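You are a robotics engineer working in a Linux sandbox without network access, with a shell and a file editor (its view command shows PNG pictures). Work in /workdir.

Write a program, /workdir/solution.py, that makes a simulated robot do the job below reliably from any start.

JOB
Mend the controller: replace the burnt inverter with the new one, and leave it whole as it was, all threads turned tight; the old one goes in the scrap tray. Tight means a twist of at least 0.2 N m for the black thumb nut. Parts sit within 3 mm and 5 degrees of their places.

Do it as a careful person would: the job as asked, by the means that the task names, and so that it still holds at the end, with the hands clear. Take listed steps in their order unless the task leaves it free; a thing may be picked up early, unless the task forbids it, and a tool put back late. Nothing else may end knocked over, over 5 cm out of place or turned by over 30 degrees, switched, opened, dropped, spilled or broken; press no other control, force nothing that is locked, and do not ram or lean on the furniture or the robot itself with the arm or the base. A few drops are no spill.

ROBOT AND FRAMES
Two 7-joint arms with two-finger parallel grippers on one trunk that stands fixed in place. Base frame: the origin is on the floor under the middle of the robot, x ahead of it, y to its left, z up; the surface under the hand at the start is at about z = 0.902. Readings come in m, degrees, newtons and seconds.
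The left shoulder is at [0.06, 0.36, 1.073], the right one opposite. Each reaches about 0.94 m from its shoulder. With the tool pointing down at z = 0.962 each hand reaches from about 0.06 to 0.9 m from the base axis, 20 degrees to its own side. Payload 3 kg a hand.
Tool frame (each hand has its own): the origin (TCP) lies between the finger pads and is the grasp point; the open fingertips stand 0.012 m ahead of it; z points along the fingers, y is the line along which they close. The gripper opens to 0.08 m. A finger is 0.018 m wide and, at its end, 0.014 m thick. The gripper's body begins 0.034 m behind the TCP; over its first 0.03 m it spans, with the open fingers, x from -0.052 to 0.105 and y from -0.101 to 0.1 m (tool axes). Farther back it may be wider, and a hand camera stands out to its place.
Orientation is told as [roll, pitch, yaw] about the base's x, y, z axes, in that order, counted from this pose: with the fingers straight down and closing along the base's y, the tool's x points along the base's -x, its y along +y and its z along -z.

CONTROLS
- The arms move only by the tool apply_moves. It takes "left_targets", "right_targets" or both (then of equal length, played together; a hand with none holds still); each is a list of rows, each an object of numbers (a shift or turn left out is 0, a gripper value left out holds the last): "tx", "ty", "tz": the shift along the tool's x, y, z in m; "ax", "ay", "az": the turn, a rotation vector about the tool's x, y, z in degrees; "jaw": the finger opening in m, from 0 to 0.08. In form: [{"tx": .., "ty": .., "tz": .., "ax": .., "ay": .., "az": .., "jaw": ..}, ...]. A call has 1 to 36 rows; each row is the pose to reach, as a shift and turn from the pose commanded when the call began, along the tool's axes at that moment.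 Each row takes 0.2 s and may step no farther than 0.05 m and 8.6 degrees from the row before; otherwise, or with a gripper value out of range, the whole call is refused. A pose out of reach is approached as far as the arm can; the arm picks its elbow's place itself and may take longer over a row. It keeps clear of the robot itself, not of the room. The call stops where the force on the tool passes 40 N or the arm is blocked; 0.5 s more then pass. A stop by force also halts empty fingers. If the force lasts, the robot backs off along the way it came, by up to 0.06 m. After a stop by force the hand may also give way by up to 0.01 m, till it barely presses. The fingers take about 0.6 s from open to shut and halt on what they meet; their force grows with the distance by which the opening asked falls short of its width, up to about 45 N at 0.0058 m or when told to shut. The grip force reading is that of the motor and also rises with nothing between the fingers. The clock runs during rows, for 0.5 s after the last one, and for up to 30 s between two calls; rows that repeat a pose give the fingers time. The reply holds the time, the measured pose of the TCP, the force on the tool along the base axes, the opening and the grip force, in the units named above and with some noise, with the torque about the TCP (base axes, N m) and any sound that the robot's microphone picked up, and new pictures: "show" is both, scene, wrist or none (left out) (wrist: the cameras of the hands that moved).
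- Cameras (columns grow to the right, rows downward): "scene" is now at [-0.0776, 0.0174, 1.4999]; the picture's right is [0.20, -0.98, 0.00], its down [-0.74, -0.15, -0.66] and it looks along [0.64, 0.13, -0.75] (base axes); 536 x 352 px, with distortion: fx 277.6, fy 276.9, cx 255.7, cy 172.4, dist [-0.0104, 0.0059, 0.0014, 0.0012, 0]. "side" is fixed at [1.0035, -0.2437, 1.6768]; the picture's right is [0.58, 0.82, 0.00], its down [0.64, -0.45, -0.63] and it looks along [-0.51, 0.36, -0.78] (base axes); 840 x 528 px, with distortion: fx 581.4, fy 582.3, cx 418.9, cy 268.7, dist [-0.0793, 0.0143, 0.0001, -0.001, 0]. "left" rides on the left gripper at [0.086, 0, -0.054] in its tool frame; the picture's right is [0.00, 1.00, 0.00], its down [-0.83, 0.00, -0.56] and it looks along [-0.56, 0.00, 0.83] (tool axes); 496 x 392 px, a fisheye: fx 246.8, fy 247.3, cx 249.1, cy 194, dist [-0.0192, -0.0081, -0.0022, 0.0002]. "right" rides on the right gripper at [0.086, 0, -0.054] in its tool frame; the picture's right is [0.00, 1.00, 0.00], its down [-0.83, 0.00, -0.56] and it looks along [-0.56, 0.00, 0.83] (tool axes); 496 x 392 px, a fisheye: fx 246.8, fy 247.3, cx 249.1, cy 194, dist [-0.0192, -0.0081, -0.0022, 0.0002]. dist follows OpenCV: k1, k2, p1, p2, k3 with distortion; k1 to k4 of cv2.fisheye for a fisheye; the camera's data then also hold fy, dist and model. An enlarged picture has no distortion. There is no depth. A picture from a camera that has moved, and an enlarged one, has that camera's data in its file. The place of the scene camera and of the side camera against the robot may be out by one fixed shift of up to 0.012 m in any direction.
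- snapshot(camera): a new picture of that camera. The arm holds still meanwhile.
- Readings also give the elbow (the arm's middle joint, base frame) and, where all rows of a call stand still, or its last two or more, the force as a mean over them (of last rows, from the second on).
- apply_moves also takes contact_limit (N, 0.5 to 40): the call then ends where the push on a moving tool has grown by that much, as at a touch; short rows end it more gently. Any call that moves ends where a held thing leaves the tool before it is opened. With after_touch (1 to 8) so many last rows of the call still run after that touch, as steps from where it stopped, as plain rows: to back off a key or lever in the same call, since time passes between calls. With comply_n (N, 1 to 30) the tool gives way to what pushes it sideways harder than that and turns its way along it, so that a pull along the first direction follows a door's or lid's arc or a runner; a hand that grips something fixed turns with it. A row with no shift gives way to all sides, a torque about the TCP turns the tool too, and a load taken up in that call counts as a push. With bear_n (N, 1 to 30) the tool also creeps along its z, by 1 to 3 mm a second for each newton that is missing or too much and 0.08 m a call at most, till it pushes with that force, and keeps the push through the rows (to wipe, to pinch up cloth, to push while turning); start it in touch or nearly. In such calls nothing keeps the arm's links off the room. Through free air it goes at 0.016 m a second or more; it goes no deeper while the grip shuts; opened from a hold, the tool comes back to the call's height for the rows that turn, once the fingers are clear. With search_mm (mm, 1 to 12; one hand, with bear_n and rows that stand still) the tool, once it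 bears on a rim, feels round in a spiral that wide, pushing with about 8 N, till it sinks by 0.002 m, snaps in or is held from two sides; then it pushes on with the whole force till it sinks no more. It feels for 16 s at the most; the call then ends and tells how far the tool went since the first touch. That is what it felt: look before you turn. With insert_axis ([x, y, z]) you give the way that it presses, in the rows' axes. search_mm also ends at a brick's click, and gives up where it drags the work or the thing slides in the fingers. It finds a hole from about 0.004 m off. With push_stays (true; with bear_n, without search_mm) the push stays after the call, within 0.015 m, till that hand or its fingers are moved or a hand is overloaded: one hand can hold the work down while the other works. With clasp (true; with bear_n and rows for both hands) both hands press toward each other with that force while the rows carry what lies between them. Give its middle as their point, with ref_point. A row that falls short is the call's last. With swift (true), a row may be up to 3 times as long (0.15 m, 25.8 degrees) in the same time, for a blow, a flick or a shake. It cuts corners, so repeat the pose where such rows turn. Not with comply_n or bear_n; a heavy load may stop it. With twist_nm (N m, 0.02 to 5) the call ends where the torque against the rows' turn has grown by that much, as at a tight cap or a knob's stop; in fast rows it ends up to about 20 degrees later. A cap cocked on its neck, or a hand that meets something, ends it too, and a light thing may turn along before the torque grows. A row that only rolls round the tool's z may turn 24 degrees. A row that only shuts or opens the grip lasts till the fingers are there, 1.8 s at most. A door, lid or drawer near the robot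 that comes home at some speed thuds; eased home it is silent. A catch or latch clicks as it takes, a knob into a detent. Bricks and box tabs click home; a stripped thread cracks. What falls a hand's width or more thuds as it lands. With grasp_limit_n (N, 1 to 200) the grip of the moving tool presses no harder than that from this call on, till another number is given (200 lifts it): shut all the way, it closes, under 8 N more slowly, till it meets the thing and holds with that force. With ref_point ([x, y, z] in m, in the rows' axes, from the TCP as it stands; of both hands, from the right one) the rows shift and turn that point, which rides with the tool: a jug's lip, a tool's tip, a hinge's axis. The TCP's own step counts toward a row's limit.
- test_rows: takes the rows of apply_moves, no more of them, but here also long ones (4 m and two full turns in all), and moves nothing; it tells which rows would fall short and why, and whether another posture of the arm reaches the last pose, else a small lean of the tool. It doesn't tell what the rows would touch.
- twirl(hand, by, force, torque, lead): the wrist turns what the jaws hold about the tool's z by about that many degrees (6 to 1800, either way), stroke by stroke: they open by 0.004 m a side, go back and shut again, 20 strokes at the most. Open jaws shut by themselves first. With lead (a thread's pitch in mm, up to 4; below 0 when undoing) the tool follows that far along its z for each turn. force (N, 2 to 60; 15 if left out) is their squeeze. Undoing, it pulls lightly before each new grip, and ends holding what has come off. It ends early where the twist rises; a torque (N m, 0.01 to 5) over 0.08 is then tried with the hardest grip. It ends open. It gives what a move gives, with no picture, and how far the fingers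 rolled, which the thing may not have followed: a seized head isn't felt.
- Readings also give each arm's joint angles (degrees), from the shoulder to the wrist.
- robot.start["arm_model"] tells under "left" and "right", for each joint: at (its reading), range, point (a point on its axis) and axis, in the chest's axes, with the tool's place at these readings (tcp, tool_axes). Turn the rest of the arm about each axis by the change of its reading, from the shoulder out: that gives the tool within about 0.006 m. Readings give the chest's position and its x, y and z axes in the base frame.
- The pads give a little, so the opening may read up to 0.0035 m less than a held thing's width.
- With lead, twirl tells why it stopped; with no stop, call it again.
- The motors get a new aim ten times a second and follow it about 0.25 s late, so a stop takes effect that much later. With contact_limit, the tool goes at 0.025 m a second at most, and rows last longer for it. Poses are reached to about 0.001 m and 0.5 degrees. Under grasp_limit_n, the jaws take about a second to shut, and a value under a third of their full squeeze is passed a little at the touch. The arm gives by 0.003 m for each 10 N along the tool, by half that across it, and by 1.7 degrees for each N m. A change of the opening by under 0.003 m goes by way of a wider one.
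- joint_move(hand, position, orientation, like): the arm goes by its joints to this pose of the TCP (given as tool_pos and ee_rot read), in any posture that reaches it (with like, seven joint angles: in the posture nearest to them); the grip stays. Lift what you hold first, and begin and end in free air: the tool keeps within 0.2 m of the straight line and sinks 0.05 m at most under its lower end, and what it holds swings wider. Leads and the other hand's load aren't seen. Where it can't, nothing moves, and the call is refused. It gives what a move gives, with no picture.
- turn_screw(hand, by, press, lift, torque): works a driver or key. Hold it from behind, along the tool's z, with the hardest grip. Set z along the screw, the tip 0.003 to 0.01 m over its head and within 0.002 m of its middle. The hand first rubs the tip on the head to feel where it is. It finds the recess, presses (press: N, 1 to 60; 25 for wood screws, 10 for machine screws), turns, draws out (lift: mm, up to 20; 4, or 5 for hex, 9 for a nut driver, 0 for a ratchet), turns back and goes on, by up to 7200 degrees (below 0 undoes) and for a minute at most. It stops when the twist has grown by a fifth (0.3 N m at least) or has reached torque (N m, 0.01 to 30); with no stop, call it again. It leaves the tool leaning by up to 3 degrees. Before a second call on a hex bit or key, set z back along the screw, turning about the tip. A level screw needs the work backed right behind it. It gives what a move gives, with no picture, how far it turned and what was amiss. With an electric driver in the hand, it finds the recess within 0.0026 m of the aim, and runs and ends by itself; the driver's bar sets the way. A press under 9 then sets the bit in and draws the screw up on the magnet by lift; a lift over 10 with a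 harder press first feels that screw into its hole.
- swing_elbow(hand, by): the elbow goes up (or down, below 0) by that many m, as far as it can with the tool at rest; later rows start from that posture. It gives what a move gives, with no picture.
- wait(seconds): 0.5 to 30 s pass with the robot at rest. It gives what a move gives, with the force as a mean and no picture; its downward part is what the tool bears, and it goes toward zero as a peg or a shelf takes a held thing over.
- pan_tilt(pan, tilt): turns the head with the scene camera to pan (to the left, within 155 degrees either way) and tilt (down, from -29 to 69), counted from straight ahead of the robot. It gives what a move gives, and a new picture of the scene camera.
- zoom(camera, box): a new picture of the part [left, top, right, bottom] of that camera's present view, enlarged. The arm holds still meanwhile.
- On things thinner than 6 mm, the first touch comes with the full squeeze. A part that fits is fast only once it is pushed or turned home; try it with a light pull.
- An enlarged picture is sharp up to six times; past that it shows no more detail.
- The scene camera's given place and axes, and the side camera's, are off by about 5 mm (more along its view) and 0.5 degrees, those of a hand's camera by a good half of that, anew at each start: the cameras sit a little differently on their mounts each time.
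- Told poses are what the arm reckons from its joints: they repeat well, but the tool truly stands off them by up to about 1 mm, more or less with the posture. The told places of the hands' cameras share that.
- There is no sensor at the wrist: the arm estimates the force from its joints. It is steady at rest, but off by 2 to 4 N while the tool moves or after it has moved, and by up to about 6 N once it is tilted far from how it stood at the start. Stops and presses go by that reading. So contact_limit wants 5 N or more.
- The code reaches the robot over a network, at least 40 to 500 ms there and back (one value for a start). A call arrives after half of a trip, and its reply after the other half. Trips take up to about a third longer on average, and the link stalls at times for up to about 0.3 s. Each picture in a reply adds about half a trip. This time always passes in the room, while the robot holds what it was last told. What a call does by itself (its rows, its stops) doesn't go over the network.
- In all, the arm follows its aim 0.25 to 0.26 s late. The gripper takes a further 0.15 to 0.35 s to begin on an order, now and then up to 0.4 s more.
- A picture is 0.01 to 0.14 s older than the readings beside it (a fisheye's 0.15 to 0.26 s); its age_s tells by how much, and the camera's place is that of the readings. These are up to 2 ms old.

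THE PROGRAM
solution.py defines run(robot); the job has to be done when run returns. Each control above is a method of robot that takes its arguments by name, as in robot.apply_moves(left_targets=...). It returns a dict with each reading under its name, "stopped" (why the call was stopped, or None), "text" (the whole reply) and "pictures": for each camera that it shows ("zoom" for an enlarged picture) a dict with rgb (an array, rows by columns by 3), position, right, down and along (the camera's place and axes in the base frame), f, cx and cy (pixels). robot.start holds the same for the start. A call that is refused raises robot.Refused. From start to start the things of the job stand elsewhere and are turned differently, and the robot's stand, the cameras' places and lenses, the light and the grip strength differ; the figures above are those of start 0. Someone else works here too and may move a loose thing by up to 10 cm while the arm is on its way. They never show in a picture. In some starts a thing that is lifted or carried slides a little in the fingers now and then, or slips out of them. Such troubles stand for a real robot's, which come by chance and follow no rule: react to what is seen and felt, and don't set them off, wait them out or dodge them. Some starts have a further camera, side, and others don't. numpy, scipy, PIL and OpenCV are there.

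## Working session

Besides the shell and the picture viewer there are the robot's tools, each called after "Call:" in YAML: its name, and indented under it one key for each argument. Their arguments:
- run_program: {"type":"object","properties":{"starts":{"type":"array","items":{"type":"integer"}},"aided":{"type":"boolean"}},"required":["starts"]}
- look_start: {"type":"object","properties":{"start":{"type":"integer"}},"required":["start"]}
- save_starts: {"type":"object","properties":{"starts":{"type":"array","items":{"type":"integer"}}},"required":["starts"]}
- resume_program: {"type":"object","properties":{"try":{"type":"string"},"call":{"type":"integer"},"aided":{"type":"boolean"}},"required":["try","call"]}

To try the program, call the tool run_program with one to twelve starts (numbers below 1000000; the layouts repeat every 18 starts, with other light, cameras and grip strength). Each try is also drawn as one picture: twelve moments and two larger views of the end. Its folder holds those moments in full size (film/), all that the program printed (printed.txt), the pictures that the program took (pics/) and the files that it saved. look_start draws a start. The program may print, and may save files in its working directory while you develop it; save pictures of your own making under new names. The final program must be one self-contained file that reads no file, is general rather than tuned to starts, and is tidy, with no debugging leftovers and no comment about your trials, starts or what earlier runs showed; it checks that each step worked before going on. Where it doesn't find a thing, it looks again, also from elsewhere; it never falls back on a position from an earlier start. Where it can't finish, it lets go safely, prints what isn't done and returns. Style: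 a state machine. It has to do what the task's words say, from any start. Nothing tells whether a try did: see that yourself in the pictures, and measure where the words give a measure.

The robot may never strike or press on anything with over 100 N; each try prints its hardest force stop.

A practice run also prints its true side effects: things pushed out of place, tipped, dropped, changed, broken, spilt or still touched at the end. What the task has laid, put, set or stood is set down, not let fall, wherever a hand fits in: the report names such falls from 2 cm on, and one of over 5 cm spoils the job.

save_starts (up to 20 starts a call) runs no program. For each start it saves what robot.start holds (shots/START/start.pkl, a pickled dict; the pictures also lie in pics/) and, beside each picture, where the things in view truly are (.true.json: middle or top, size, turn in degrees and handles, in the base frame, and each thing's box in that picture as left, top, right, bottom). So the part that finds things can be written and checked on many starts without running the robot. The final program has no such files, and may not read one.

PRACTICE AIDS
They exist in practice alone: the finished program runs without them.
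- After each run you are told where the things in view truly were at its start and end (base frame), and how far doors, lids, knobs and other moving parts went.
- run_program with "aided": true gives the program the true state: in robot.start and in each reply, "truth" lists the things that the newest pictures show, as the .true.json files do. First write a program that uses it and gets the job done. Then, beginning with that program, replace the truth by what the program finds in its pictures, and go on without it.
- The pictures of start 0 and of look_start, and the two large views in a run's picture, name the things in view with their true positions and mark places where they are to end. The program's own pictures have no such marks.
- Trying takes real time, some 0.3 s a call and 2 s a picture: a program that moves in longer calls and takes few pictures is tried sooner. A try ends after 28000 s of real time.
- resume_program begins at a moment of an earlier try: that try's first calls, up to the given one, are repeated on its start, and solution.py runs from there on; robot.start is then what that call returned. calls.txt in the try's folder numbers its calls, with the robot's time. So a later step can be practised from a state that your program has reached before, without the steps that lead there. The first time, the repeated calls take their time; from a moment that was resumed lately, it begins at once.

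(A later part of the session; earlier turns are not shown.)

Call:
run_program:
  starts: [336,337,338,339,340,341,342,343,344,345,346,347]

```text
start 336: the program ran to its end; ended at 1576 s after 692 calls; force stops 0; side effects: none; picture: runs/057_start336/film.png
truly, at the start (base frame, m): motor controller base middle [0.664, 0.041, 0.95], turned -91.0 degrees; inverter middle [0.83, -0.005, 0.923], turned -65.0 degrees; blue controller cover middle [0.664, 0.041, 0.953], turned -91.0 degrees; black thumb nut middle [0.665, 0.101, 0.987], turned -91.0 degrees; black thumb nut middle [0.663, -0.019, 0.987], turned -91.0 degrees; scrap top [0.715, -0.134, 0.906], turned 0.0 degrees; scrap tray middle [0.715, -0.134, 0.919], turned 0.0 degrees; spares holder middle [0.7, 0.19, 0.909], turned -90.0 degrees; parts scale middle [0.698, -0.45, 0.911], turned -90.0 degrees; parts scale tare button middle [0.612, -0.505, 0.921], slid to -0.0 (shut 0.0, open 0.002); safety goggles middle [0.898, 0.15, 0.939], turned -70.0 degrees
truly, at the end (base frame, m): motor controller base middle [0.664, 0.04, 0.95], turned -92.0 degrees; inverter middle [0.665, 0.06, 0.949], turned -92.0 degrees; inverter middle [0.663, 0.02, 0.949], turned -91.0 degrees; blue controller cover middle [0.665, 0.04, 0.953], turned -92.0 degrees; black thumb nut middle [0.666, 0.1, 0.987], turned 6.0 degrees; black thumb nut middle [0.662, -0.02, 0.987], turned 49.0 degrees; burnt inverter middle [0.715, -0.134, 0.927], turned -90.0 degrees; scrap top [0.715, -0.134, 0.906], turned 0.0 degrees; parts scale tare button middle [0.612, -0.505, 0.921], slid to -0.0 (shut 0.0, open 0.002); parts scale middle [0.698, -0.45, 0.911], turned -90.0 degrees; spares holder middle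 [0.7, 0.19, 0.909], turned -90.0 degrees
truly, parts that move: parts scale tare button slides from 0 (shut) to 2 (open) mm: -0 at the start, -0 to -0 on the way, -0 at the end; left rework bench drawer slides from 0 (shut) to 415 (open) mm: 0 at the start, 0 to 0 on the way, 0 at the end
put the cover on: the cover is not where it was
The controller is mended.

start 337: the program ran to its end; ended at 1145 s after 612 calls; force stops 0; side effects: none; picture: runs/057_start337/film.png
truly, at the start (base frame, m): motor controller base middle [0.737, 0.063, 0.95], turned -56.0 degrees; inverter middle [0.801, 0.325, 0.923], turned -18.0 degrees; blue controller cover middle [0.737, 0.063, 0.953], turned -56.0 degrees; black thumb nut middle [0.703, 0.113, 0.987], turned -56.0 degrees; black thumb nut middle [0.77, 0.014, 0.987], turned -56.0 degrees; scrap top [0.81, -0.165, 0.906], turned -90.0 degrees; scrap tray middle [0.81, -0.165, 0.919], turned -90.0 degrees; parts scale middle [0.798, -0.4, 0.911], turned -90.0 degrees; parts scale tare button middle [0.712, -0.455, 0.921], slid to -0.0 (shut 0.0, open 0.002); spares holder middle [0.8, 0.24, 0.909], turned -90.0 degrees
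truly, at the end (base frame, m): motor controller base middle [0.738, 0.068, 0.95], turned -56.0 degrees; inverter middle [0.749, 0.052, 0.949], turned -57.0 degrees; blue controller cover middle [0.738, 0.068, 0.953], turned -56.0 degrees; black thumb nut middle [0.704, 0.118, 0.987], turned 51.0 degrees; black thumb nut middle [0.771, 0.018, 0.987], turned 20.0 degrees; burnt inverter middle [0.811, -0.184, 0.927], turned -120.0 degrees; scrap top [0.81, -0.165, 0.906], turned -90.0 degrees; parts scale tare button middle [0.712, -0.455, 0.921], slid to -0.0 (shut 0.0, open 0.002); parts scale middle [0.798, -0.4, 0.911], turned -90.0 degrees
truly, parts that move: parts scale tare button slides from 0 (shut) to 2 (open) mm: -0 at the start, -0 to -0 on the way, -0 at the end; left rework bench drawer slides from 0 (shut) to 415 (open) mm: 0 at the start, 0 to 0 on the way, 0 at the end
The controller is mended.

start 338: the program ran to its end; ended at 1112 s after 592 calls; force stops 0; side effects: none; picture: runs/057_start338/film.png
truly, at the start (base frame, m): motor controller base middle [0.739, 0.101, 0.95], turned -103.0 degrees; inverter middle [0.759, 0.342, 0.923], turned -130.0 degrees; blue controller cover middle [0.739, 0.101, 0.953], turned -103.0 degrees; black thumb nut middle [0.753, 0.16, 0.987], turned -103.0 degrees; black thumb nut middle [0.726, 0.043, 0.987], turned -103.0 degrees; scrap top [0.76, -0.165, 0.906], turned -90.0 degrees; scrap tray middle [0.76, -0.165, 0.919], turned -90.0 degrees; spares holder middle [0.75, 0.24, 0.909], turned -90.0 degrees; parts scale middle [0.748, -0.4, 0.911], turned -90.0 degrees; parts scale tare button middle [0.662, -0.455, 0.921], slid to -0.0 (shut 0.0, open 0.002)
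truly, at the end (base frame, m): motor controller base middle [0.748, 0.103, 0.95], turned -111.0 degrees; inverter middle [0.755, 0.122, 0.949], turned -111.0 degrees; inverter middle [0.741, 0.084, 0.949], turned -111.0 degrees; blue controller cover middle [0.747, 0.103, 0.953], turned -111.0 degrees; black thumb nut middle [0.769, 0.159, 0.987], turned 27.0 degrees; black thumb nut middle [0.726, 0.047, 0.987], turned 15.0 degrees; burnt inverter middle [0.76, -0.142, 0.927], turned -60.0 degrees; scrap top [0.76, -0.165, 0.906], turned -90.0 degrees; parts scale tare button middle [0.662, -0.455, 0.921], slid to -0.0 (shut 0.0, open 0.002); parts scale middle [0.748, -0.4, 0.911], turned -90.0 degrees; spares holder middle [0.75, 0.24, 0.909], turned -90.0 degrees
truly, parts that move: parts scale tare button slides from 0 (shut) to 2 (open) mm: -0 at the start, -0 to -0 on the way, -0 at the end; left rework bench drawer slides from 0 (shut) to 415 (open) mm: 0 at the start, 0 to 0 on the way, 0 at the end
put the cover on: the left hand met something on its way down
The controller is mended.

start 339: the program ran to its end; ended at 1200 s after 471 calls; force stops 0; side effects: mc cover on the floor; picture: runs/057_start339/film.png
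truly, at the start (base frame, m): motor controller base middle [0.648, 0.06, 0.95], turned -54.0 degrees; inverter middle [0.795, 0.019, 0.923], turned 20.0 degrees; blue controller cover middle [0.648, 0.06, 0.953], turned -54.0 degrees; black thumb nut middle [0.612, 0.108, 0.987], turned -54.0 degrees; black thumb nut middle [0.683, 0.011, 0.987], turned -54.0 degrees; scrap top [0.71, -0.115, 0.906], turned -90.0 degrees; scrap tray middle [0.71, -0.115, 0.919], turned -90.0 degrees; parts scale middle [0.698, -0.35, 0.911], turned -90.0 degrees; parts scale tare button middle [0.612, -0.405, 0.921], slid to -0.0 (shut 0.0, open 0.002); spares holder middle [0.7, 0.29, 0.909], turned -90.0 degrees; pliers middle [0.942, -0.005, 0.91], turned -60.0 degrees; left rework bench drawer middle [0.696, 0.029, 0.778], slid to 0.0 (shut 0.0, open 0.415); plastic beaker middle [0.998, -0.26, 0.942], turned 0.0 degrees
truly, at the end (base frame, m): motor controller base middle [0.647, 0.06, 0.95], turned -54.0 degrees; inverter middle [0.635, 0.076, 0.949], turned -54.0 degrees; inverter middle [0.795, 0.019, 0.923], turned 20.0 degrees; blue controller cover middle [0.504, -0.347, 0.029], turned -70.0 degrees; black thumb nut middle [0.59, 0.251, 0.909], turned 150.0 degrees; black thumb nut middle [0.557, -0.013, 0.909], turned 171.0 degrees; burnt inverter middle [0.658, 0.043, 0.949], turned -54.0 degrees; scrap top [0.71, -0.115, 0.906], turned -90.0 degrees; parts scale tare button middle [0.612, -0.405, 0.921], slid to -0.0 (shut 0.0, open 0.002); parts scale middle [0.698, -0.35, 0.911], turned -90.0 degrees; spares holder middle [0.7, 0.29, 0.909], turned -90.0 degrees
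truly, parts that move: parts scale tare button slides from 0 (shut) to 2 (open) mm: -0 at the start, -0 to -0 on the way, -0 at the end; left rework bench drawer slides from 0 (shut) to 415 (open) mm: 0 at the start, 0 to 0 on the way, 0 at the end; right rework bench drawer slides from 0 (shut) to 415 (open) mm: 0 at the start, 0 to 0 on the way, 0 at the end
take the nuts off: the thumb nut slipped out of the fingers
take the cover off: the cover slipped out of the fingers
take the cover off: the cover cannot be gripped as it must be
take the cover off: the cover cannot be gripped as it must be
take the cover off: the cover cannot be gripped as it must be
take the cover off: the cover cannot be gripped as it must be
take the cover off: the cover cannot be gripped as it must be
take the cover off: the cover cannot be gripped as it must be
Not done: take the cover off; pull the burnt inverter; put the burnt inverter in the scrap tray; plug the new inverter in; put the cover on; do the nuts up tight; leave the controller in its place

start 340: the program ran to its end; ended at 1293 s after 596 calls; force stops 0; side effects: none; picture: runs/057_start340/film.png
truly, at the start (base frame, m): motor controller base middle [0.651, 0.136, 0.95], turned -109.0 degrees; inverter middle [0.841, 0.101, 0.923], turned 118.0 degrees; blue controller cover middle [0.651, 0.136, 0.953], turned -109.0 degrees; black thumb nut middle [0.67, 0.192, 0.987], turned -109.0 degrees; black thumb nut middle [0.631, 0.079, 0.987], turned -109.0 degrees; scrap top [0.71, -0.115, 0.906], turned -90.0 degrees; scrap tray middle [0.71, -0.115, 0.919], turned -90.0 degrees; spares holder middle [0.7, 0.29, 0.909], turned -90.0 degrees; parts scale middle [0.698, -0.35, 0.911],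 turned -90.0 degrees; parts scale tare button middle [0.612, -0.405, 0.921], slid to -0.0 (shut 0.0, open 0.002)
truly, at the end (base frame, m): motor controller base middle [0.65, 0.135, 0.95], turned -110.0 degrees; inverter middle [0.657, 0.154, 0.949], turned -110.0 degrees; inverter middle [0.644, 0.116, 0.949], turned -110.0 degrees; blue controller cover middle [0.65, 0.135, 0.953], turned -110.0 degrees; black thumb nut middle [0.671, 0.192, 0.987], turned -3.0 degrees; black thumb nut middle [0.63, 0.079, 0.987], turned 13.0 degrees; burnt inverter middle [0.71, -0.094, 0.927], turned -120.0 degrees; scrap top [0.71, -0.115, 0.906], turned -90.0 degrees; parts scale tare button middle [0.612, -0.405, 0.921], slid to -0.0 (shut 0.0, open 0.002); parts scale middle [0.698, -0.35, 0.911], turned -90.0 degrees; spares holder middle [0.7, 0.29, 0.909], turned -90.0 degrees
truly, parts that move: parts scale tare button slides from 0 (shut) to 2 (open) mm: -0 at the start, -0 to -0 on the way, -0 at the end; left rework bench drawer slides from 0 (shut) to 415 (open) mm: 0 at the start, 0 to 0 on the way, 0 at the end
put the cover on: the left hand met something on its way down
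The controller is mended.

start 341: the program ran to its end; ended at 1309 s after 533 calls; force stops 0; side effects: none; picture: runs/057_start341/film.png
truly, at the start (base frame, m): motor controller base middle [0.652, 0.008, 0.95], turned -49.0 degrees; inverter middle [0.632, 0.197, 0.91], turned -46.0 degrees; blue controller cover middle [0.652, 0.008, 0.953], turned -49.0 degrees; black thumb nut middle [0.612, 0.053, 0.987], turned -49.0 degrees; black thumb nut middle [0.691, -0.037, 0.987], turned -49.0 degrees; scrap top [0.71, -0.215, 0.906], turned -90.0 degrees; scrap tray middle [0.71, -0.215, 0.919], turned -90.0 degrees; spares holder middle [0.7, 0.19, 0.909], turned -90.0 degrees; safety goggles middle [0.898, 0.15, 0.939], turned -70.0 degrees; parts scale middle [0.698, -0.45, 0.911], turned -90.0 degrees; parts scale tare button middle [0.612, -0.505, 0.921], slid to -0.0 (shut 0.0, open 0.002); left rework bench drawer middle [0.696, -0.071, 0.778], slid to 0.0 (shut 0.0, open 0.415)
truly, at the end (base frame, m): motor controller base middle [0.652, 0.007, 0.95], turned -50.0 degrees; inverter middle [0.665, -0.008, 0.949], turned -50.0 degrees; blue controller cover middle [0.653, 0.008, 0.953], turned -50.0 degrees; black thumb nut middle [0.614, 0.053, 0.987], turned 125.0 degrees; black thumb nut middle [0.691, -0.039, 0.987], turned -92.0 degrees; burnt inverter middle [0.71, -0.195, 0.927], turned -60.0 degrees; scrap top [0.71, -0.215, 0.906], turned -90.0 degrees; parts scale tare button middle [0.612, -0.505, 0.921], slid to -0.0 (shut 0.0, open 0.002); parts scale middle [0.698, -0.45, 0.911], turned -90.0 degrees; scrap tray middle [0.71, -0.215, 0.919], turned -90.0 degrees; spares holder middle [0.7, 0.19, 0.909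], turned -90.0 degrees
truly, parts that move: parts scale tare button slides from 0 (shut) to 2 (open) mm: -0 at the start, -0 to -0 on the way, -0 at the end; left rework bench drawer slides from 0 (shut) to 415 (open) mm: 0 at the start, 0 to 0 on the way, 0 at the end; right rework bench drawer slides from 0 (shut) to 415 (open) mm: 0 at the start, 0 to 0 on the way, 0 at the end
The controller is mended.

start 342: the program ran to its end; ended at 1086 s after 531 calls; force stops 0; side effects: none; picture: runs/057_start342/film.png
truly, at the start (base frame, m): motor controller base middle [0.6, 0.05, 0.95], turned -98.0 degrees; inverter middle [0.696, 0.091, 0.923], turned -119.0 degrees; blue controller cover middle [0.6, 0.05, 0.953], turned -98.0 degrees; black thumb nut middle [0.608, 0.11, 0.987], turned -98.0 degrees; black thumb nut middle [0.592, -0.009, 0.987], turned -98.0 degrees; scrap top [0.707, -0.143, 0.906], turned 160.0 degrees; spares holder middle [0.7, 0.19, 0.909], turned -90.0 degrees; scrap tray middle [0.707, -0.143, 0.919], turned 160.0 degrees; safety goggles middle [0.898, 0.15, 0.939], turned -70.0 degrees; parts scale middle [0.698, -0.45, 0.911], turned -90.0 degrees; parts scale tare button middle [0.612, -0.505, 0.921], slid to -0.0 (shut 0.0, open 0.002)
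truly, at the end (base frame, m): motor controller base middle [0.601, 0.048, 0.95], turned -99.0 degrees; inverter middle [0.598, 0.028, 0.949], turned -99.0 degrees; blue controller cover middle [0.601, 0.048, 0.953], turned -99.0 degrees; black thumb nut middle [0.61, 0.107, 0.987], turned 55.0 degrees; black thumb nut middle [0.591, -0.011, 0.987], turned -166.0 degrees; burnt inverter middle [0.707, -0.141, 0.927], turned -90.0 degrees; scrap top [0.707, -0.143, 0.906], turned 160.0 degrees; parts scale tare button middle [0.612, -0.505, 0.921], slid to -0.0 (shut 0.0, open 0.002); parts scale middle [0.698, -0.45, 0.911], turned -90.0 degrees; spares holder middle [0.7, 0.19, 0.909], turned -90.0 degrees; scrap tray middle [0.707, -0.143, 0.919], turned 160.0 degrees
truly, parts that move: parts scale tare button slides from 0 (shut) to 2 (open) mm: -0 at the start, -0 to -0 on the way, -0 at the end; left rework bench drawer slides from 0 (shut) to 415 (open) mm: 0 at the start, 0 to 0 on the way, 0 at the end
The controller is mended.

start 343: the program ran to its end; ended at 1167 s after 549 calls; force stops 0; side effects: none; picture: runs/057_start343/film.png
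truly, at the start (base frame, m): motor controller base middle [0.672, 0.001, 0.95], turned -125.0 degrees; inverter middle [0.74, 0.14, 0.923], turned -100.0 degrees; blue controller cover middle [0.672, 0.001, 0.953], turned -125.0 degrees; black thumb nut middle [0.706, 0.05, 0.987], turned -125.0 degrees; black thumb nut middle [0.638, -0.048, 0.987], turned -125.0 degrees; scrap top [0.71, -0.215, 0.906], turned -90.0 degrees; scrap tray middle [0.71, -0.215, 0.919], turned -90.0 degrees; spares holder middle [0.7, 0.19, 0.909], turned -90.0 degrees; parts scale middle [0.698, -0.45, 0.911], turned -90.0 degrees; parts scale tare button middle [0.612, -0.505, 0.921], slid to -0.0 (shut 0.0, open 0.002); left rework bench drawer middle [0.696, -0.071, 0.778], slid to 0.0 (shut 0.0, open 0.415)
truly, at the end (base frame, m): motor controller base middle [0.675, -0.009, 0.95], turned -120.0 degrees; inverter middle [0.665, -0.026, 0.949], turned -120.0 degrees; blue controller cover middle [0.674, -0.008, 0.953], turned -120.0 degrees; black thumb nut middle [0.705, 0.043, 0.987], turned -20.0 degrees; black thumb nut middle [0.644, -0.061, 0.987], turned -6.0 degrees; burnt inverter middle [0.71, -0.195, 0.927], turned -119.0 degrees; scrap top [0.71, -0.215, 0.906], turned -90.0 degrees; parts scale tare button middle [0.612, -0.505, 0.921], slid to -0.0 (shut 0.0, open 0.002); parts scale middle [0.698, -0.45, 0.911], turned -90.0 degrees; scrap tray middle [0.71, -0.215, 0.919], turned -90.0 degrees; spares holder middle [0.7, 0.19, 0.909], turned -90.0 degrees
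truly, parts that move: parts scale tare button slides from 0 (shut) to 2 (open) mm: -0 at the start, -0 to -0 on the way, -0 at the end; left rework bench drawer slides from 0 (shut) to 415 (open) mm: 0 at the start, 0 to 0 on the way, 0 at the end
The controller is mended.

start 344: the program ran to its end; ended at 1156 s after 553 calls; force stops 0; side effects: none; picture: runs/057_start344/film.png
truly, at the start (base frame, m): motor controller base middle [0.643, 0.003, 0.95], turned -79.0 degrees; inverter middle [0.822, -0.002, 0.923], turned -25.0 degrees; blue controller cover middle [0.643, 0.003, 0.953], turned -79.0 degrees; black thumb nut middle [0.631, 0.062, 0.987], turned -79.0 degrees; black thumb nut middle [0.654, -0.056, 0.987], turned -79.0 degrees; scrap top [0.71, -0.215, 0.906], turned -90.0 degrees; scrap tray middle [0.71, -0.215, 0.919], turned -90.0 degrees; parts scale tare button middle [0.612, -0.505, 0.921], slid to -0.0 (shut 0.0, open 0.002); parts scale middle [0.698, -0.45, 0.911], turned -90.0 degrees; spares holder middle [0.7, 0.19, 0.909], turned -90.0 degrees
truly, at the end (base frame, m): motor controller base middle [0.642, 0.003, 0.95], turned -80.0 degrees; inverter middle [0.646, -0.017, 0.949], turned -80.0 degrees; blue controller cover middle [0.643, 0.003, 0.953], turned -80.0 degrees; black thumb nut middle [0.632, 0.062, 0.987], turned 96.0 degrees; black thumb nut middle [0.653, -0.056, 0.987], turned -32.0 degrees; burnt inverter middle [0.711, -0.194, 0.927], turned -90.0 degrees; scrap top [0.71, -0.215, 0.906], turned -90.0 degrees; parts scale tare button middle [0.612, -0.505, 0.921], slid to -0.0 (shut 0.0, open 0.002); parts scale middle [0.698, -0.45, 0.911], turned -90.0 degrees; scrap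 tray middle [0.71, -0.215, 0.919], turned -90.0 degrees; spares holder middle [0.7, 0.19, 0.909], turned -90.0 degrees
truly, parts that move: parts scale tare button slides from 0 (shut) to 2 (open) mm: -0 at the start, -0 to -0 on the way, -0 at the end; left rework bench drawer slides from 0 (shut) to 415 (open) mm: 0 at the start, 0 to 0 on the way, 0 at the end
The controller is mended.

start 345: the program ran to its end; ended at 1307 s after 561 calls; force stops 0; side effects: none; picture: runs/057_start345/film.png
truly, at the start (base frame, m): motor controller base middle [0.645, 0.021, 0.95], turned -88.0 degrees; inverter middle [0.748, 0.122, 0.923], turned 38.0 degrees; blue controller cover middle [0.645, 0.021, 0.953], turned -88.0 degrees; black thumb nut middle [0.643, 0.08, 0.987], turned -88.0 degrees; black thumb nut middle [0.648, -0.039, 0.987], turned -88.0 degrees; scrap top [0.71, -0.215, 0.906], turned -90.0 degrees; scrap tray middle [0.71, -0.215, 0.919], turned -90.0 degrees; parts scale middle [0.698, -0.45, 0.911], turned -90.0 degrees; parts scale tare button middle [0.612, -0.505, 0.921], slid to -0.0 (shut 0.0, open 0.002); spares holder middle [0.7, 0.19, 0.909], turned -90.0 degrees; left rework bench drawer middle [0.696, -0.071, 0.778], slid to 0.0 (shut 0.0, open 0.415)
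truly, at the end (base frame, m): motor controller base middle [0.642, 0.02, 0.95], turned -91.0 degrees; inverter middle [0.642, 0.0, 0.949], turned -91.0 degrees; blue controller cover middle [0.642, 0.021, 0.953], turned -91.0 degrees; black thumb nut middle [0.643, 0.08, 0.987], turned 80.0 degrees; black thumb nut middle [0.641, -0.04, 0.987], turned 91.0 degrees; burnt inverter middle [0.71, -0.194, 0.927], turned -90.0 degrees; scrap top [0.71, -0.215, 0.906], turned -90.0 degrees; parts scale tare button middle [0.612, -0.505, 0.921], slid to -0.0 (shut 0.0, open 0.002); parts scale middle [0.698, -0.45, 0.911], turned -90.0 degrees; scrap tray middle [0.71, -0.215, 0.919], turned -90.0 degrees; spares holder middle [0.7, 0.19, 0.909], turned -90.0 degrees
truly, parts that move: parts scale tare button slides from 0 (shut) to 2 (open) mm: -0 at the start, -0 to -0 on the way, -0 at the end; left rework bench drawer slides from 0 (shut) to 415 (open) mm: 0 at the start, 0 to 0 on the way, 0 at the end
do the nuts up tight: the fingers did not close on the thumb nut
The controller is mended.

start 346: the program ran to its end; ended at 1093 s after 515 calls; force stops 0; side effects: none; picture: runs/057_start346/film.png
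truly, at the start (base frame, m): motor controller base middle [0.719, -0.012, 0.95], turned -94.0 degrees; inverter middle [0.593, 0.173, 0.923], turned -21.0 degrees; blue controller cover middle [0.719, -0.012, 0.953], turned -94.0 degrees; black thumb nut middle [0.723, 0.048, 0.987], turned -94.0 degrees; black thumb nut middle [0.715, -0.071, 0.987], turned -94.0 degrees; scrap top [0.71, -0.215, 0.906], turned -90.0 degrees; scrap tray middle [0.71, -0.215, 0.919], turned -90.0 degrees; spares holder middle [0.7, 0.19, 0.909], turned -90.0 degrees; parts scale middle [0.698, -0.45, 0.911], turned -90.0 degrees; parts scale tare button middle [0.612, -0.505, 0.921], slid to -0.0 (shut 0.0, open 0.002); pliers middle [0.942, -0.105, 0.91], turned -60.0 degrees; left rework bench drawer middle [0.696, -0.071, 0.778], slid to 0.0 (shut 0.0, open 0.415); safety goggles middle [0.898, 0.15, 0.939], turned -70.0 degrees; plastic beaker middle [0.998, -0.36, 0.942], turned 0.0 degrees
truly, at the end (base frame, m): motor controller base middle [0.718, -0.012, 0.95], turned -95.0 degrees; inverter middle [0.717, -0.032, 0.949], turned -95.0 degrees; blue controller cover middle [0.719, -0.012, 0.953], turned -95.0 degrees; black thumb nut middle [0.724, 0.048, 0.987], turned 44.0 degrees; black thumb nut middle [0.713, -0.072, 0.987], turned 43.0 degrees; burnt inverter middle [0.71, -0.195, 0.927], turned -90.0 degrees; scrap top [0.71, -0.215, 0.906], turned -90.0 degrees; parts scale tare button middle [0.612, -0.505, 0.921], slid to -0.0 (shut 0.0, open 0.002); parts scale middle [0.698, -0.45, 0.911], turned -90.0 degrees; scrap tray middle [0.71, -0.215, 0.919], turned -90.0 degrees; spares holder middle [0.7, 0.19, 0.909], turned -90.0 degrees
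truly, parts that move: parts scale tare button slides from 0 (shut) to 2 (open) mm: -0 at the start, -0 to -0 on the way, -0 at the end; left rework bench drawer slides from 0 (shut) to 415 (open) mm: 0 at the start, 0 to 0 on the way, 0 at the end
The controller is mended.

start 347: the program ran to its end; ended at 1028 s after 523 calls; force stops 0; side effects: none; picture: runs/057_start347/film.png
truly, at the start (base frame, m): motor controller base middle [0.631, 0.109, 0.95], turned -37.0 degrees; inverter middle [0.731, 0.315, 0.923], turned 115.0 degrees; blue controller cover middle [0.631, 0.109, 0.953], turned -37.0 degrees; black thumb nut middle [0.583, 0.146, 0.987], turned -37.0 degrees; black thumb nut middle [0.678, 0.073, 0.987], turned -37.0 degrees; scrap top [0.653, -0.068, 0.906], turned 8.0 degrees; scrap tray middle [0.653, -0.068, 0.919], turned 8.0 degrees; spares holder middle [0.7, 0.24, 0.909], turned -90.0 degrees; parts scale middle [0.698, -0.4, 0.911], turned -90.0 degrees; parts scale tare button middle [0.612, -0.455, 0.921], slid to -0.0 (shut 0.0, open 0.002)
truly, at the end (base frame, m): motor controller base middle [0.63, 0.109, 0.95], turned -39.0 degrees; inverter middle [0.645, 0.097, 0.949], turned -39.0 degrees; blue controller cover middle [0.63, 0.11, 0.953], turned -39.0 degrees; black thumb nut middle [0.583, 0.147, 0.987], turned 72.0 degrees; black thumb nut middle [0.676, 0.072, 0.987], turned 110.0 degrees; burnt inverter middle [0.633, -0.071, 0.927], turned -30.0 degrees; scrap top [0.653, -0.068, 0.906], turned 8.0 degrees; parts scale tare button middle [0.612, -0.455, 0.921], slid to -0.0 (shut 0.0, open 0.002); parts scale middle [0.698, -0.4, 0.911], turned -90.0 degrees; spares holder middle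 [0.7, 0.24, 0.909], turned -90.0 degrees
truly, parts that move: parts scale tare button slides from 0 (shut) to 2 (open) mm: -0 at the start, -0 to -0 on the way, -0 at the end; left rework bench drawer slides from 0 (shut) to 415 (open) mm: 0 at the start, 0 to 0 on the way, 0 at the end
The controller is mended.
```

```bash
cd /workdir && cmp solution.py final_057.py && echo same && wc -l solution.py && ls runs | tail -15 && cat runs/057_start339/printed.txt && ls runs/057_start339 runs/057_start339/pics | head -100
```

```text
same
1849 solution.py
054_start326
055_start326
056_start326
057_start336
057_start337
057_start338
057_start339
057_start340
057_start341
057_start342
057_start343
057_start344
057_start345
057_start346
057_start347
take the nuts off: the thumb nut slipped out of the fingers
take the cover off: the cover slipped out of the fingers
take the cover off: the cover cannot be gripped as it must be
take the cover off: the cover cannot be gripped as it must be
take the cover off: the cover cannot be gripped as it must be
take the cover off: the cover cannot be gripped as it must be
take the cover off: the cover cannot be gripped as it must be
take the cover off: the cover cannot be gripped as it must be
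Not done: take the cover off; pull the burnt inverter; put the burnt inverter in the scrap tray; plug the new inverter in; put the cover on; do the nuts up tight; leave the controller in its place
runs/057_start339:
calls.txt
film
film.png
pics
printed.txt
solution.py

runs/057_start339/pics:
000_left.json
000_left.png
000_right.json
000_right.png
000_scene.json
000_scene.png
000_side.json
000_side.png
003_zoom.json
003_zoom.png
004_zoom.json
004_zoom.png
005_left.json
005_left.png
008_zoom.json
008_zoom.png
009_zoom.json
009_zoom.png
010_right.json
010_right.png
013_left.json
013_left.png
015_right.json
015_right.png
019_zoom.json
019_zoom.png
022_zoom.json
022_zoom.png
024_zoom.json
024_zoom.png
027_zoom.json
027_zoom.png
031_zoom.json
031_zoom.png
034_zoom.json
034_zoom.png
038_zoom.json
038_zoom.png
040_zoom.json
040_zoom.png
045_zoom.json
045_zoom.png
047_zoom.json
047_zoom.png
084_zoom.json
084_zoom.png
086_zoom.json
086_zoom.png
091_zoom.json
091_zoom.png
101_left.json
101_left.png
104_right.json
104_right.png
106_left.json
106_left.png
108_right.json
108_right.png
112_zoom.json
112_zoom.png
114_zoom.json
114_zoom.png
116_zoom.json
116_zoom.png
118_zoom.json
118_zoom.png
121_zoom.json
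121_zoom.png
123_zoom.json
123_zoom.png
125_zoom.json
125_zoom.png
127_zoom.json
127_zoom.png
131_zoom.json
131_zoom.png
133_zoom.json
133_zoom.png
137_zoom.json
137_zoom.png
140_zoom.json
140_zoom.png
142_zoom.json
142_zoom.png
144_zoom.json
144_zoom.png
148_zoom.json
148_zoom.png
150_zoom.json
150_zoom.png
181_zoom.json
```

View /workdir/runs/057_start339/film.png

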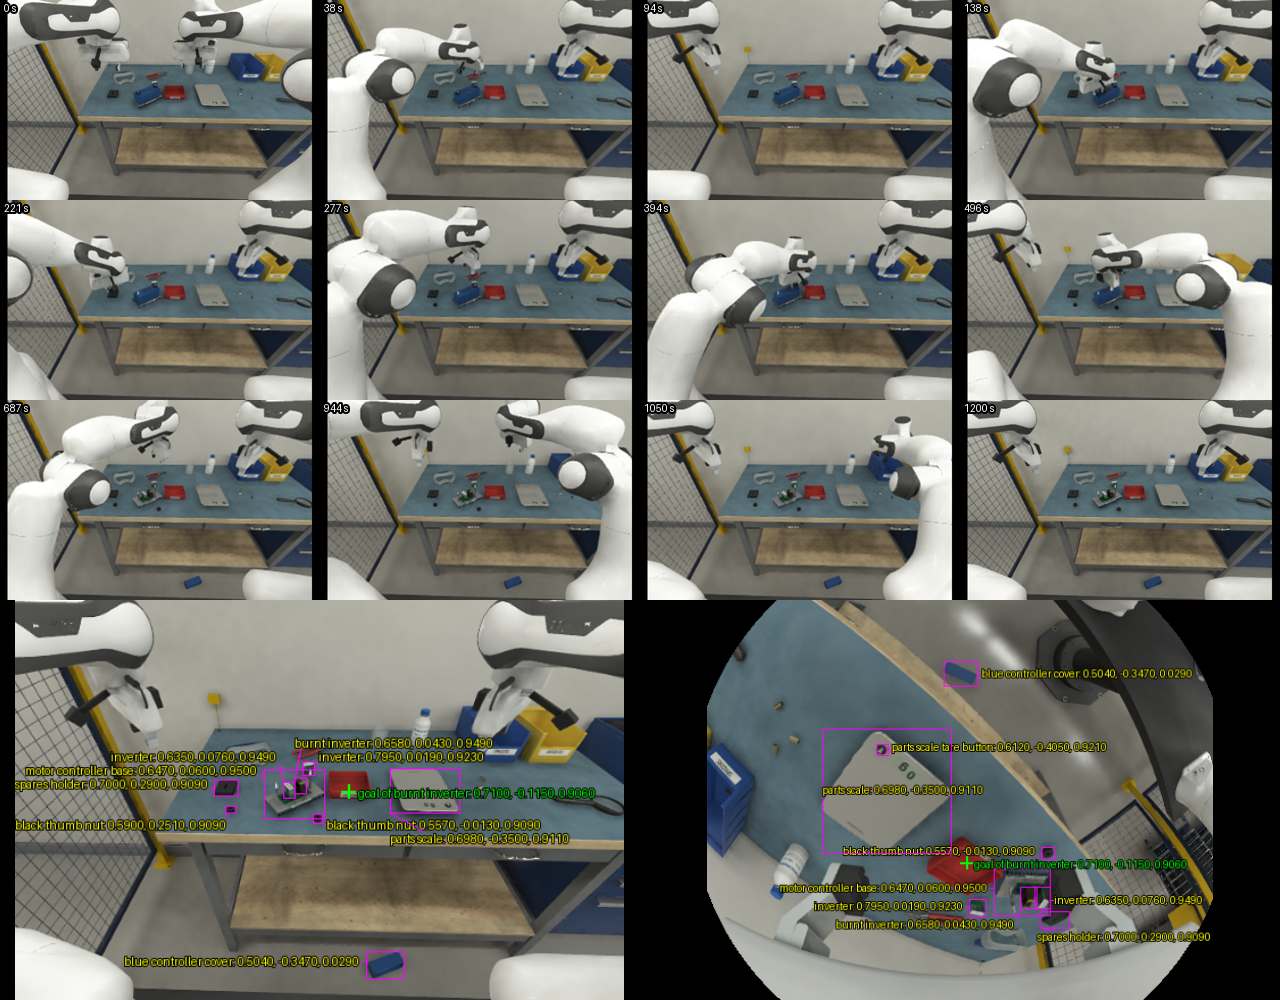

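```bash
cd /workdir && wc -l runs/057_start339/calls.txt && grep -n -i -E "left the|leaves|slip|stopped|thud" runs/057_start339/calls.txt | head -20; sed -n 1,6p runs/057_start339/calls.txt | cut -c1-300; awk 'NR>=190 && NR<=290' runs/057_start339/calls.txt | cut -c1-220; ls runs/057_start339/pics | tail -150 | grep png | tr '\n' ' '
```

```text
471 runs/057_start339/calls.txt
1 5.2 s apply_moves
2 5.7 s zoom
3 6.3 s zoom
4 7.0 s snapshot
5 12.7 s apply_moves
6 13.1 s zoom
190 542.8 s snapshot
191 545.9 s apply_moves
192 546.4 s snapshot
193 549.1 s apply_moves
194 552.7 s apply_moves
195 553.1 s zoom
196 555.3 s apply_moves
197 555.8 s zoom
198 559.2 s apply_moves
199 559.7 s zoom
200 561.9 s apply_moves
201 562.4 s zoom
202 565.9 s apply_moves
203 566.3 s zoom
204 568.6 s apply_moves
205 569.1 s zoom
206 573.6 s apply_moves
207 574.0 s zoom
208 576.1 s apply_moves
209 576.6 s zoom
210 581.2 s apply_moves
211 581.7 s zoom
212 583.9 s apply_moves
213 584.3 s zoom
214 588.8 s apply_moves
215 589.2 s zoom
216 591.4 s apply_moves
217 591.8 s zoom
218 596.1 s apply_moves
219 600.6 s apply_moves
220 601.1 s zoom
221 603.2 s apply_moves
222 603.7 s zoom
223 607.5 s apply_moves
224 609.0 s swing_elbow
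225 612.8 s apply_moves
226 613.2 s zoom
227 615.4 s apply_moves
228 615.8 s zoom
229 620.5 s apply_moves
230 621.1 s zoom
231 623.2 s apply_moves
232 623.7 s zoom
233 636.3 s apply_moves
234 637.9 s swing_elbow
235 641.5 s apply_moves
236 641.9 s snapshot
237 645.8 s apply_moves
238 646.2 s snapshot
239 650.5 s apply_moves
240 650.9 s snapshot
241 655.1 s apply_moves
242 655.6 s snapshot
243 662.4 s apply_moves
244 662.9 s snapshot
245 669.9 s apply_moves
246 670.4 s snapshot
247 676.0 s apply_moves
248 680.9 s apply_moves
249 681.4 s zoom
250 683.5 s apply_moves
251 684.0 s zoom
252 687.4 s apply_moves
253 687.8 s zoom
254 690.1 s apply_moves
255 690.5 s zoom
256 695.6 s apply_moves
257 700.3 s apply_moves
258 700.8 s zoom
259 703.0 s apply_moves
260 703.4 s zoom
261 725.0 s apply_moves
262 729.8 s apply_moves
263 730.3 s zoom
264 732.4 s apply_moves
265 732.8 s zoom
266 744.3 s apply_moves
267 751.3 s apply_moves
268 751.8 s snapshot
269 755.9 s apply_moves
270 756.4 s snapshot
271 759.6 s apply_moves
272 760.0 s snapshot
273 763.2 s apply_moves
274 763.7 s snapshot
275 766.5 s apply_moves
276 771.5 s apply_moves
277 772.0 s zoom
278 774.1 s apply_moves
279 774.7 s zoom
280 781.8 s apply_moves
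281 786.4 s apply_moves
282 786.8 s zoom
283 788.9 s apply_moves
284 789.4 s zoom
285 794.1 s apply_moves
286 794.5 s zoom
287 796.6 s apply_moves
288 797.1 s zoom
289 801.7 s apply_moves
290 802.1 s zoom
346_zoom.png 349_zoom.png 351_zoom.png 354_left.png 357_right.png 359_left.png 361_right.png 364_zoom.png 366_zoom.png 369_zoom.png 371_zoom.png 373_zoom.png 375_zoom.png 378_zoom.png 380_zoom.png 383_zoom.png 385_zoom.png 387_zoom.png 389_zoom.png 392_zoom.png 394_zoom.png 397_left.png 399_right.png 402_left.png 404_right.png 407_zoom.png 409_zoom.png 412_zoom.png 414_zoom.png 416_zoom.png 418_zoom.png 420_zoom.png 422_zoom.png 426_zoom.png 428_zoom.png 430_zoom.png 432_zoom.png 435_zoom.png 437_zoom.png 440_left.png 442_right.png 444_left.png 446_right.png 449_zoom.png 452_zoom.png 455_zoom.png 457_zoom.png 459_zoom.png 461_zoom.png 463_zoom.png 465_zoom.png 468_zoom.png 470_zoom.png 472_zoom.png 474_zoom.png 477_zoom.png 480_zoom.png 483_left.png 485_right.png 487_left.png 489_right.png 492_zoom.png 494_zoom.png 497_zoom.png 499_zoom.png 501_zoom.png 503_zoom.png 505_zoom.png 508_zoom.png 511_zoom.png 513_zoom.png 515_zoom.png 517_zoom.png 520_zoom.png 522_zoom.png 
```

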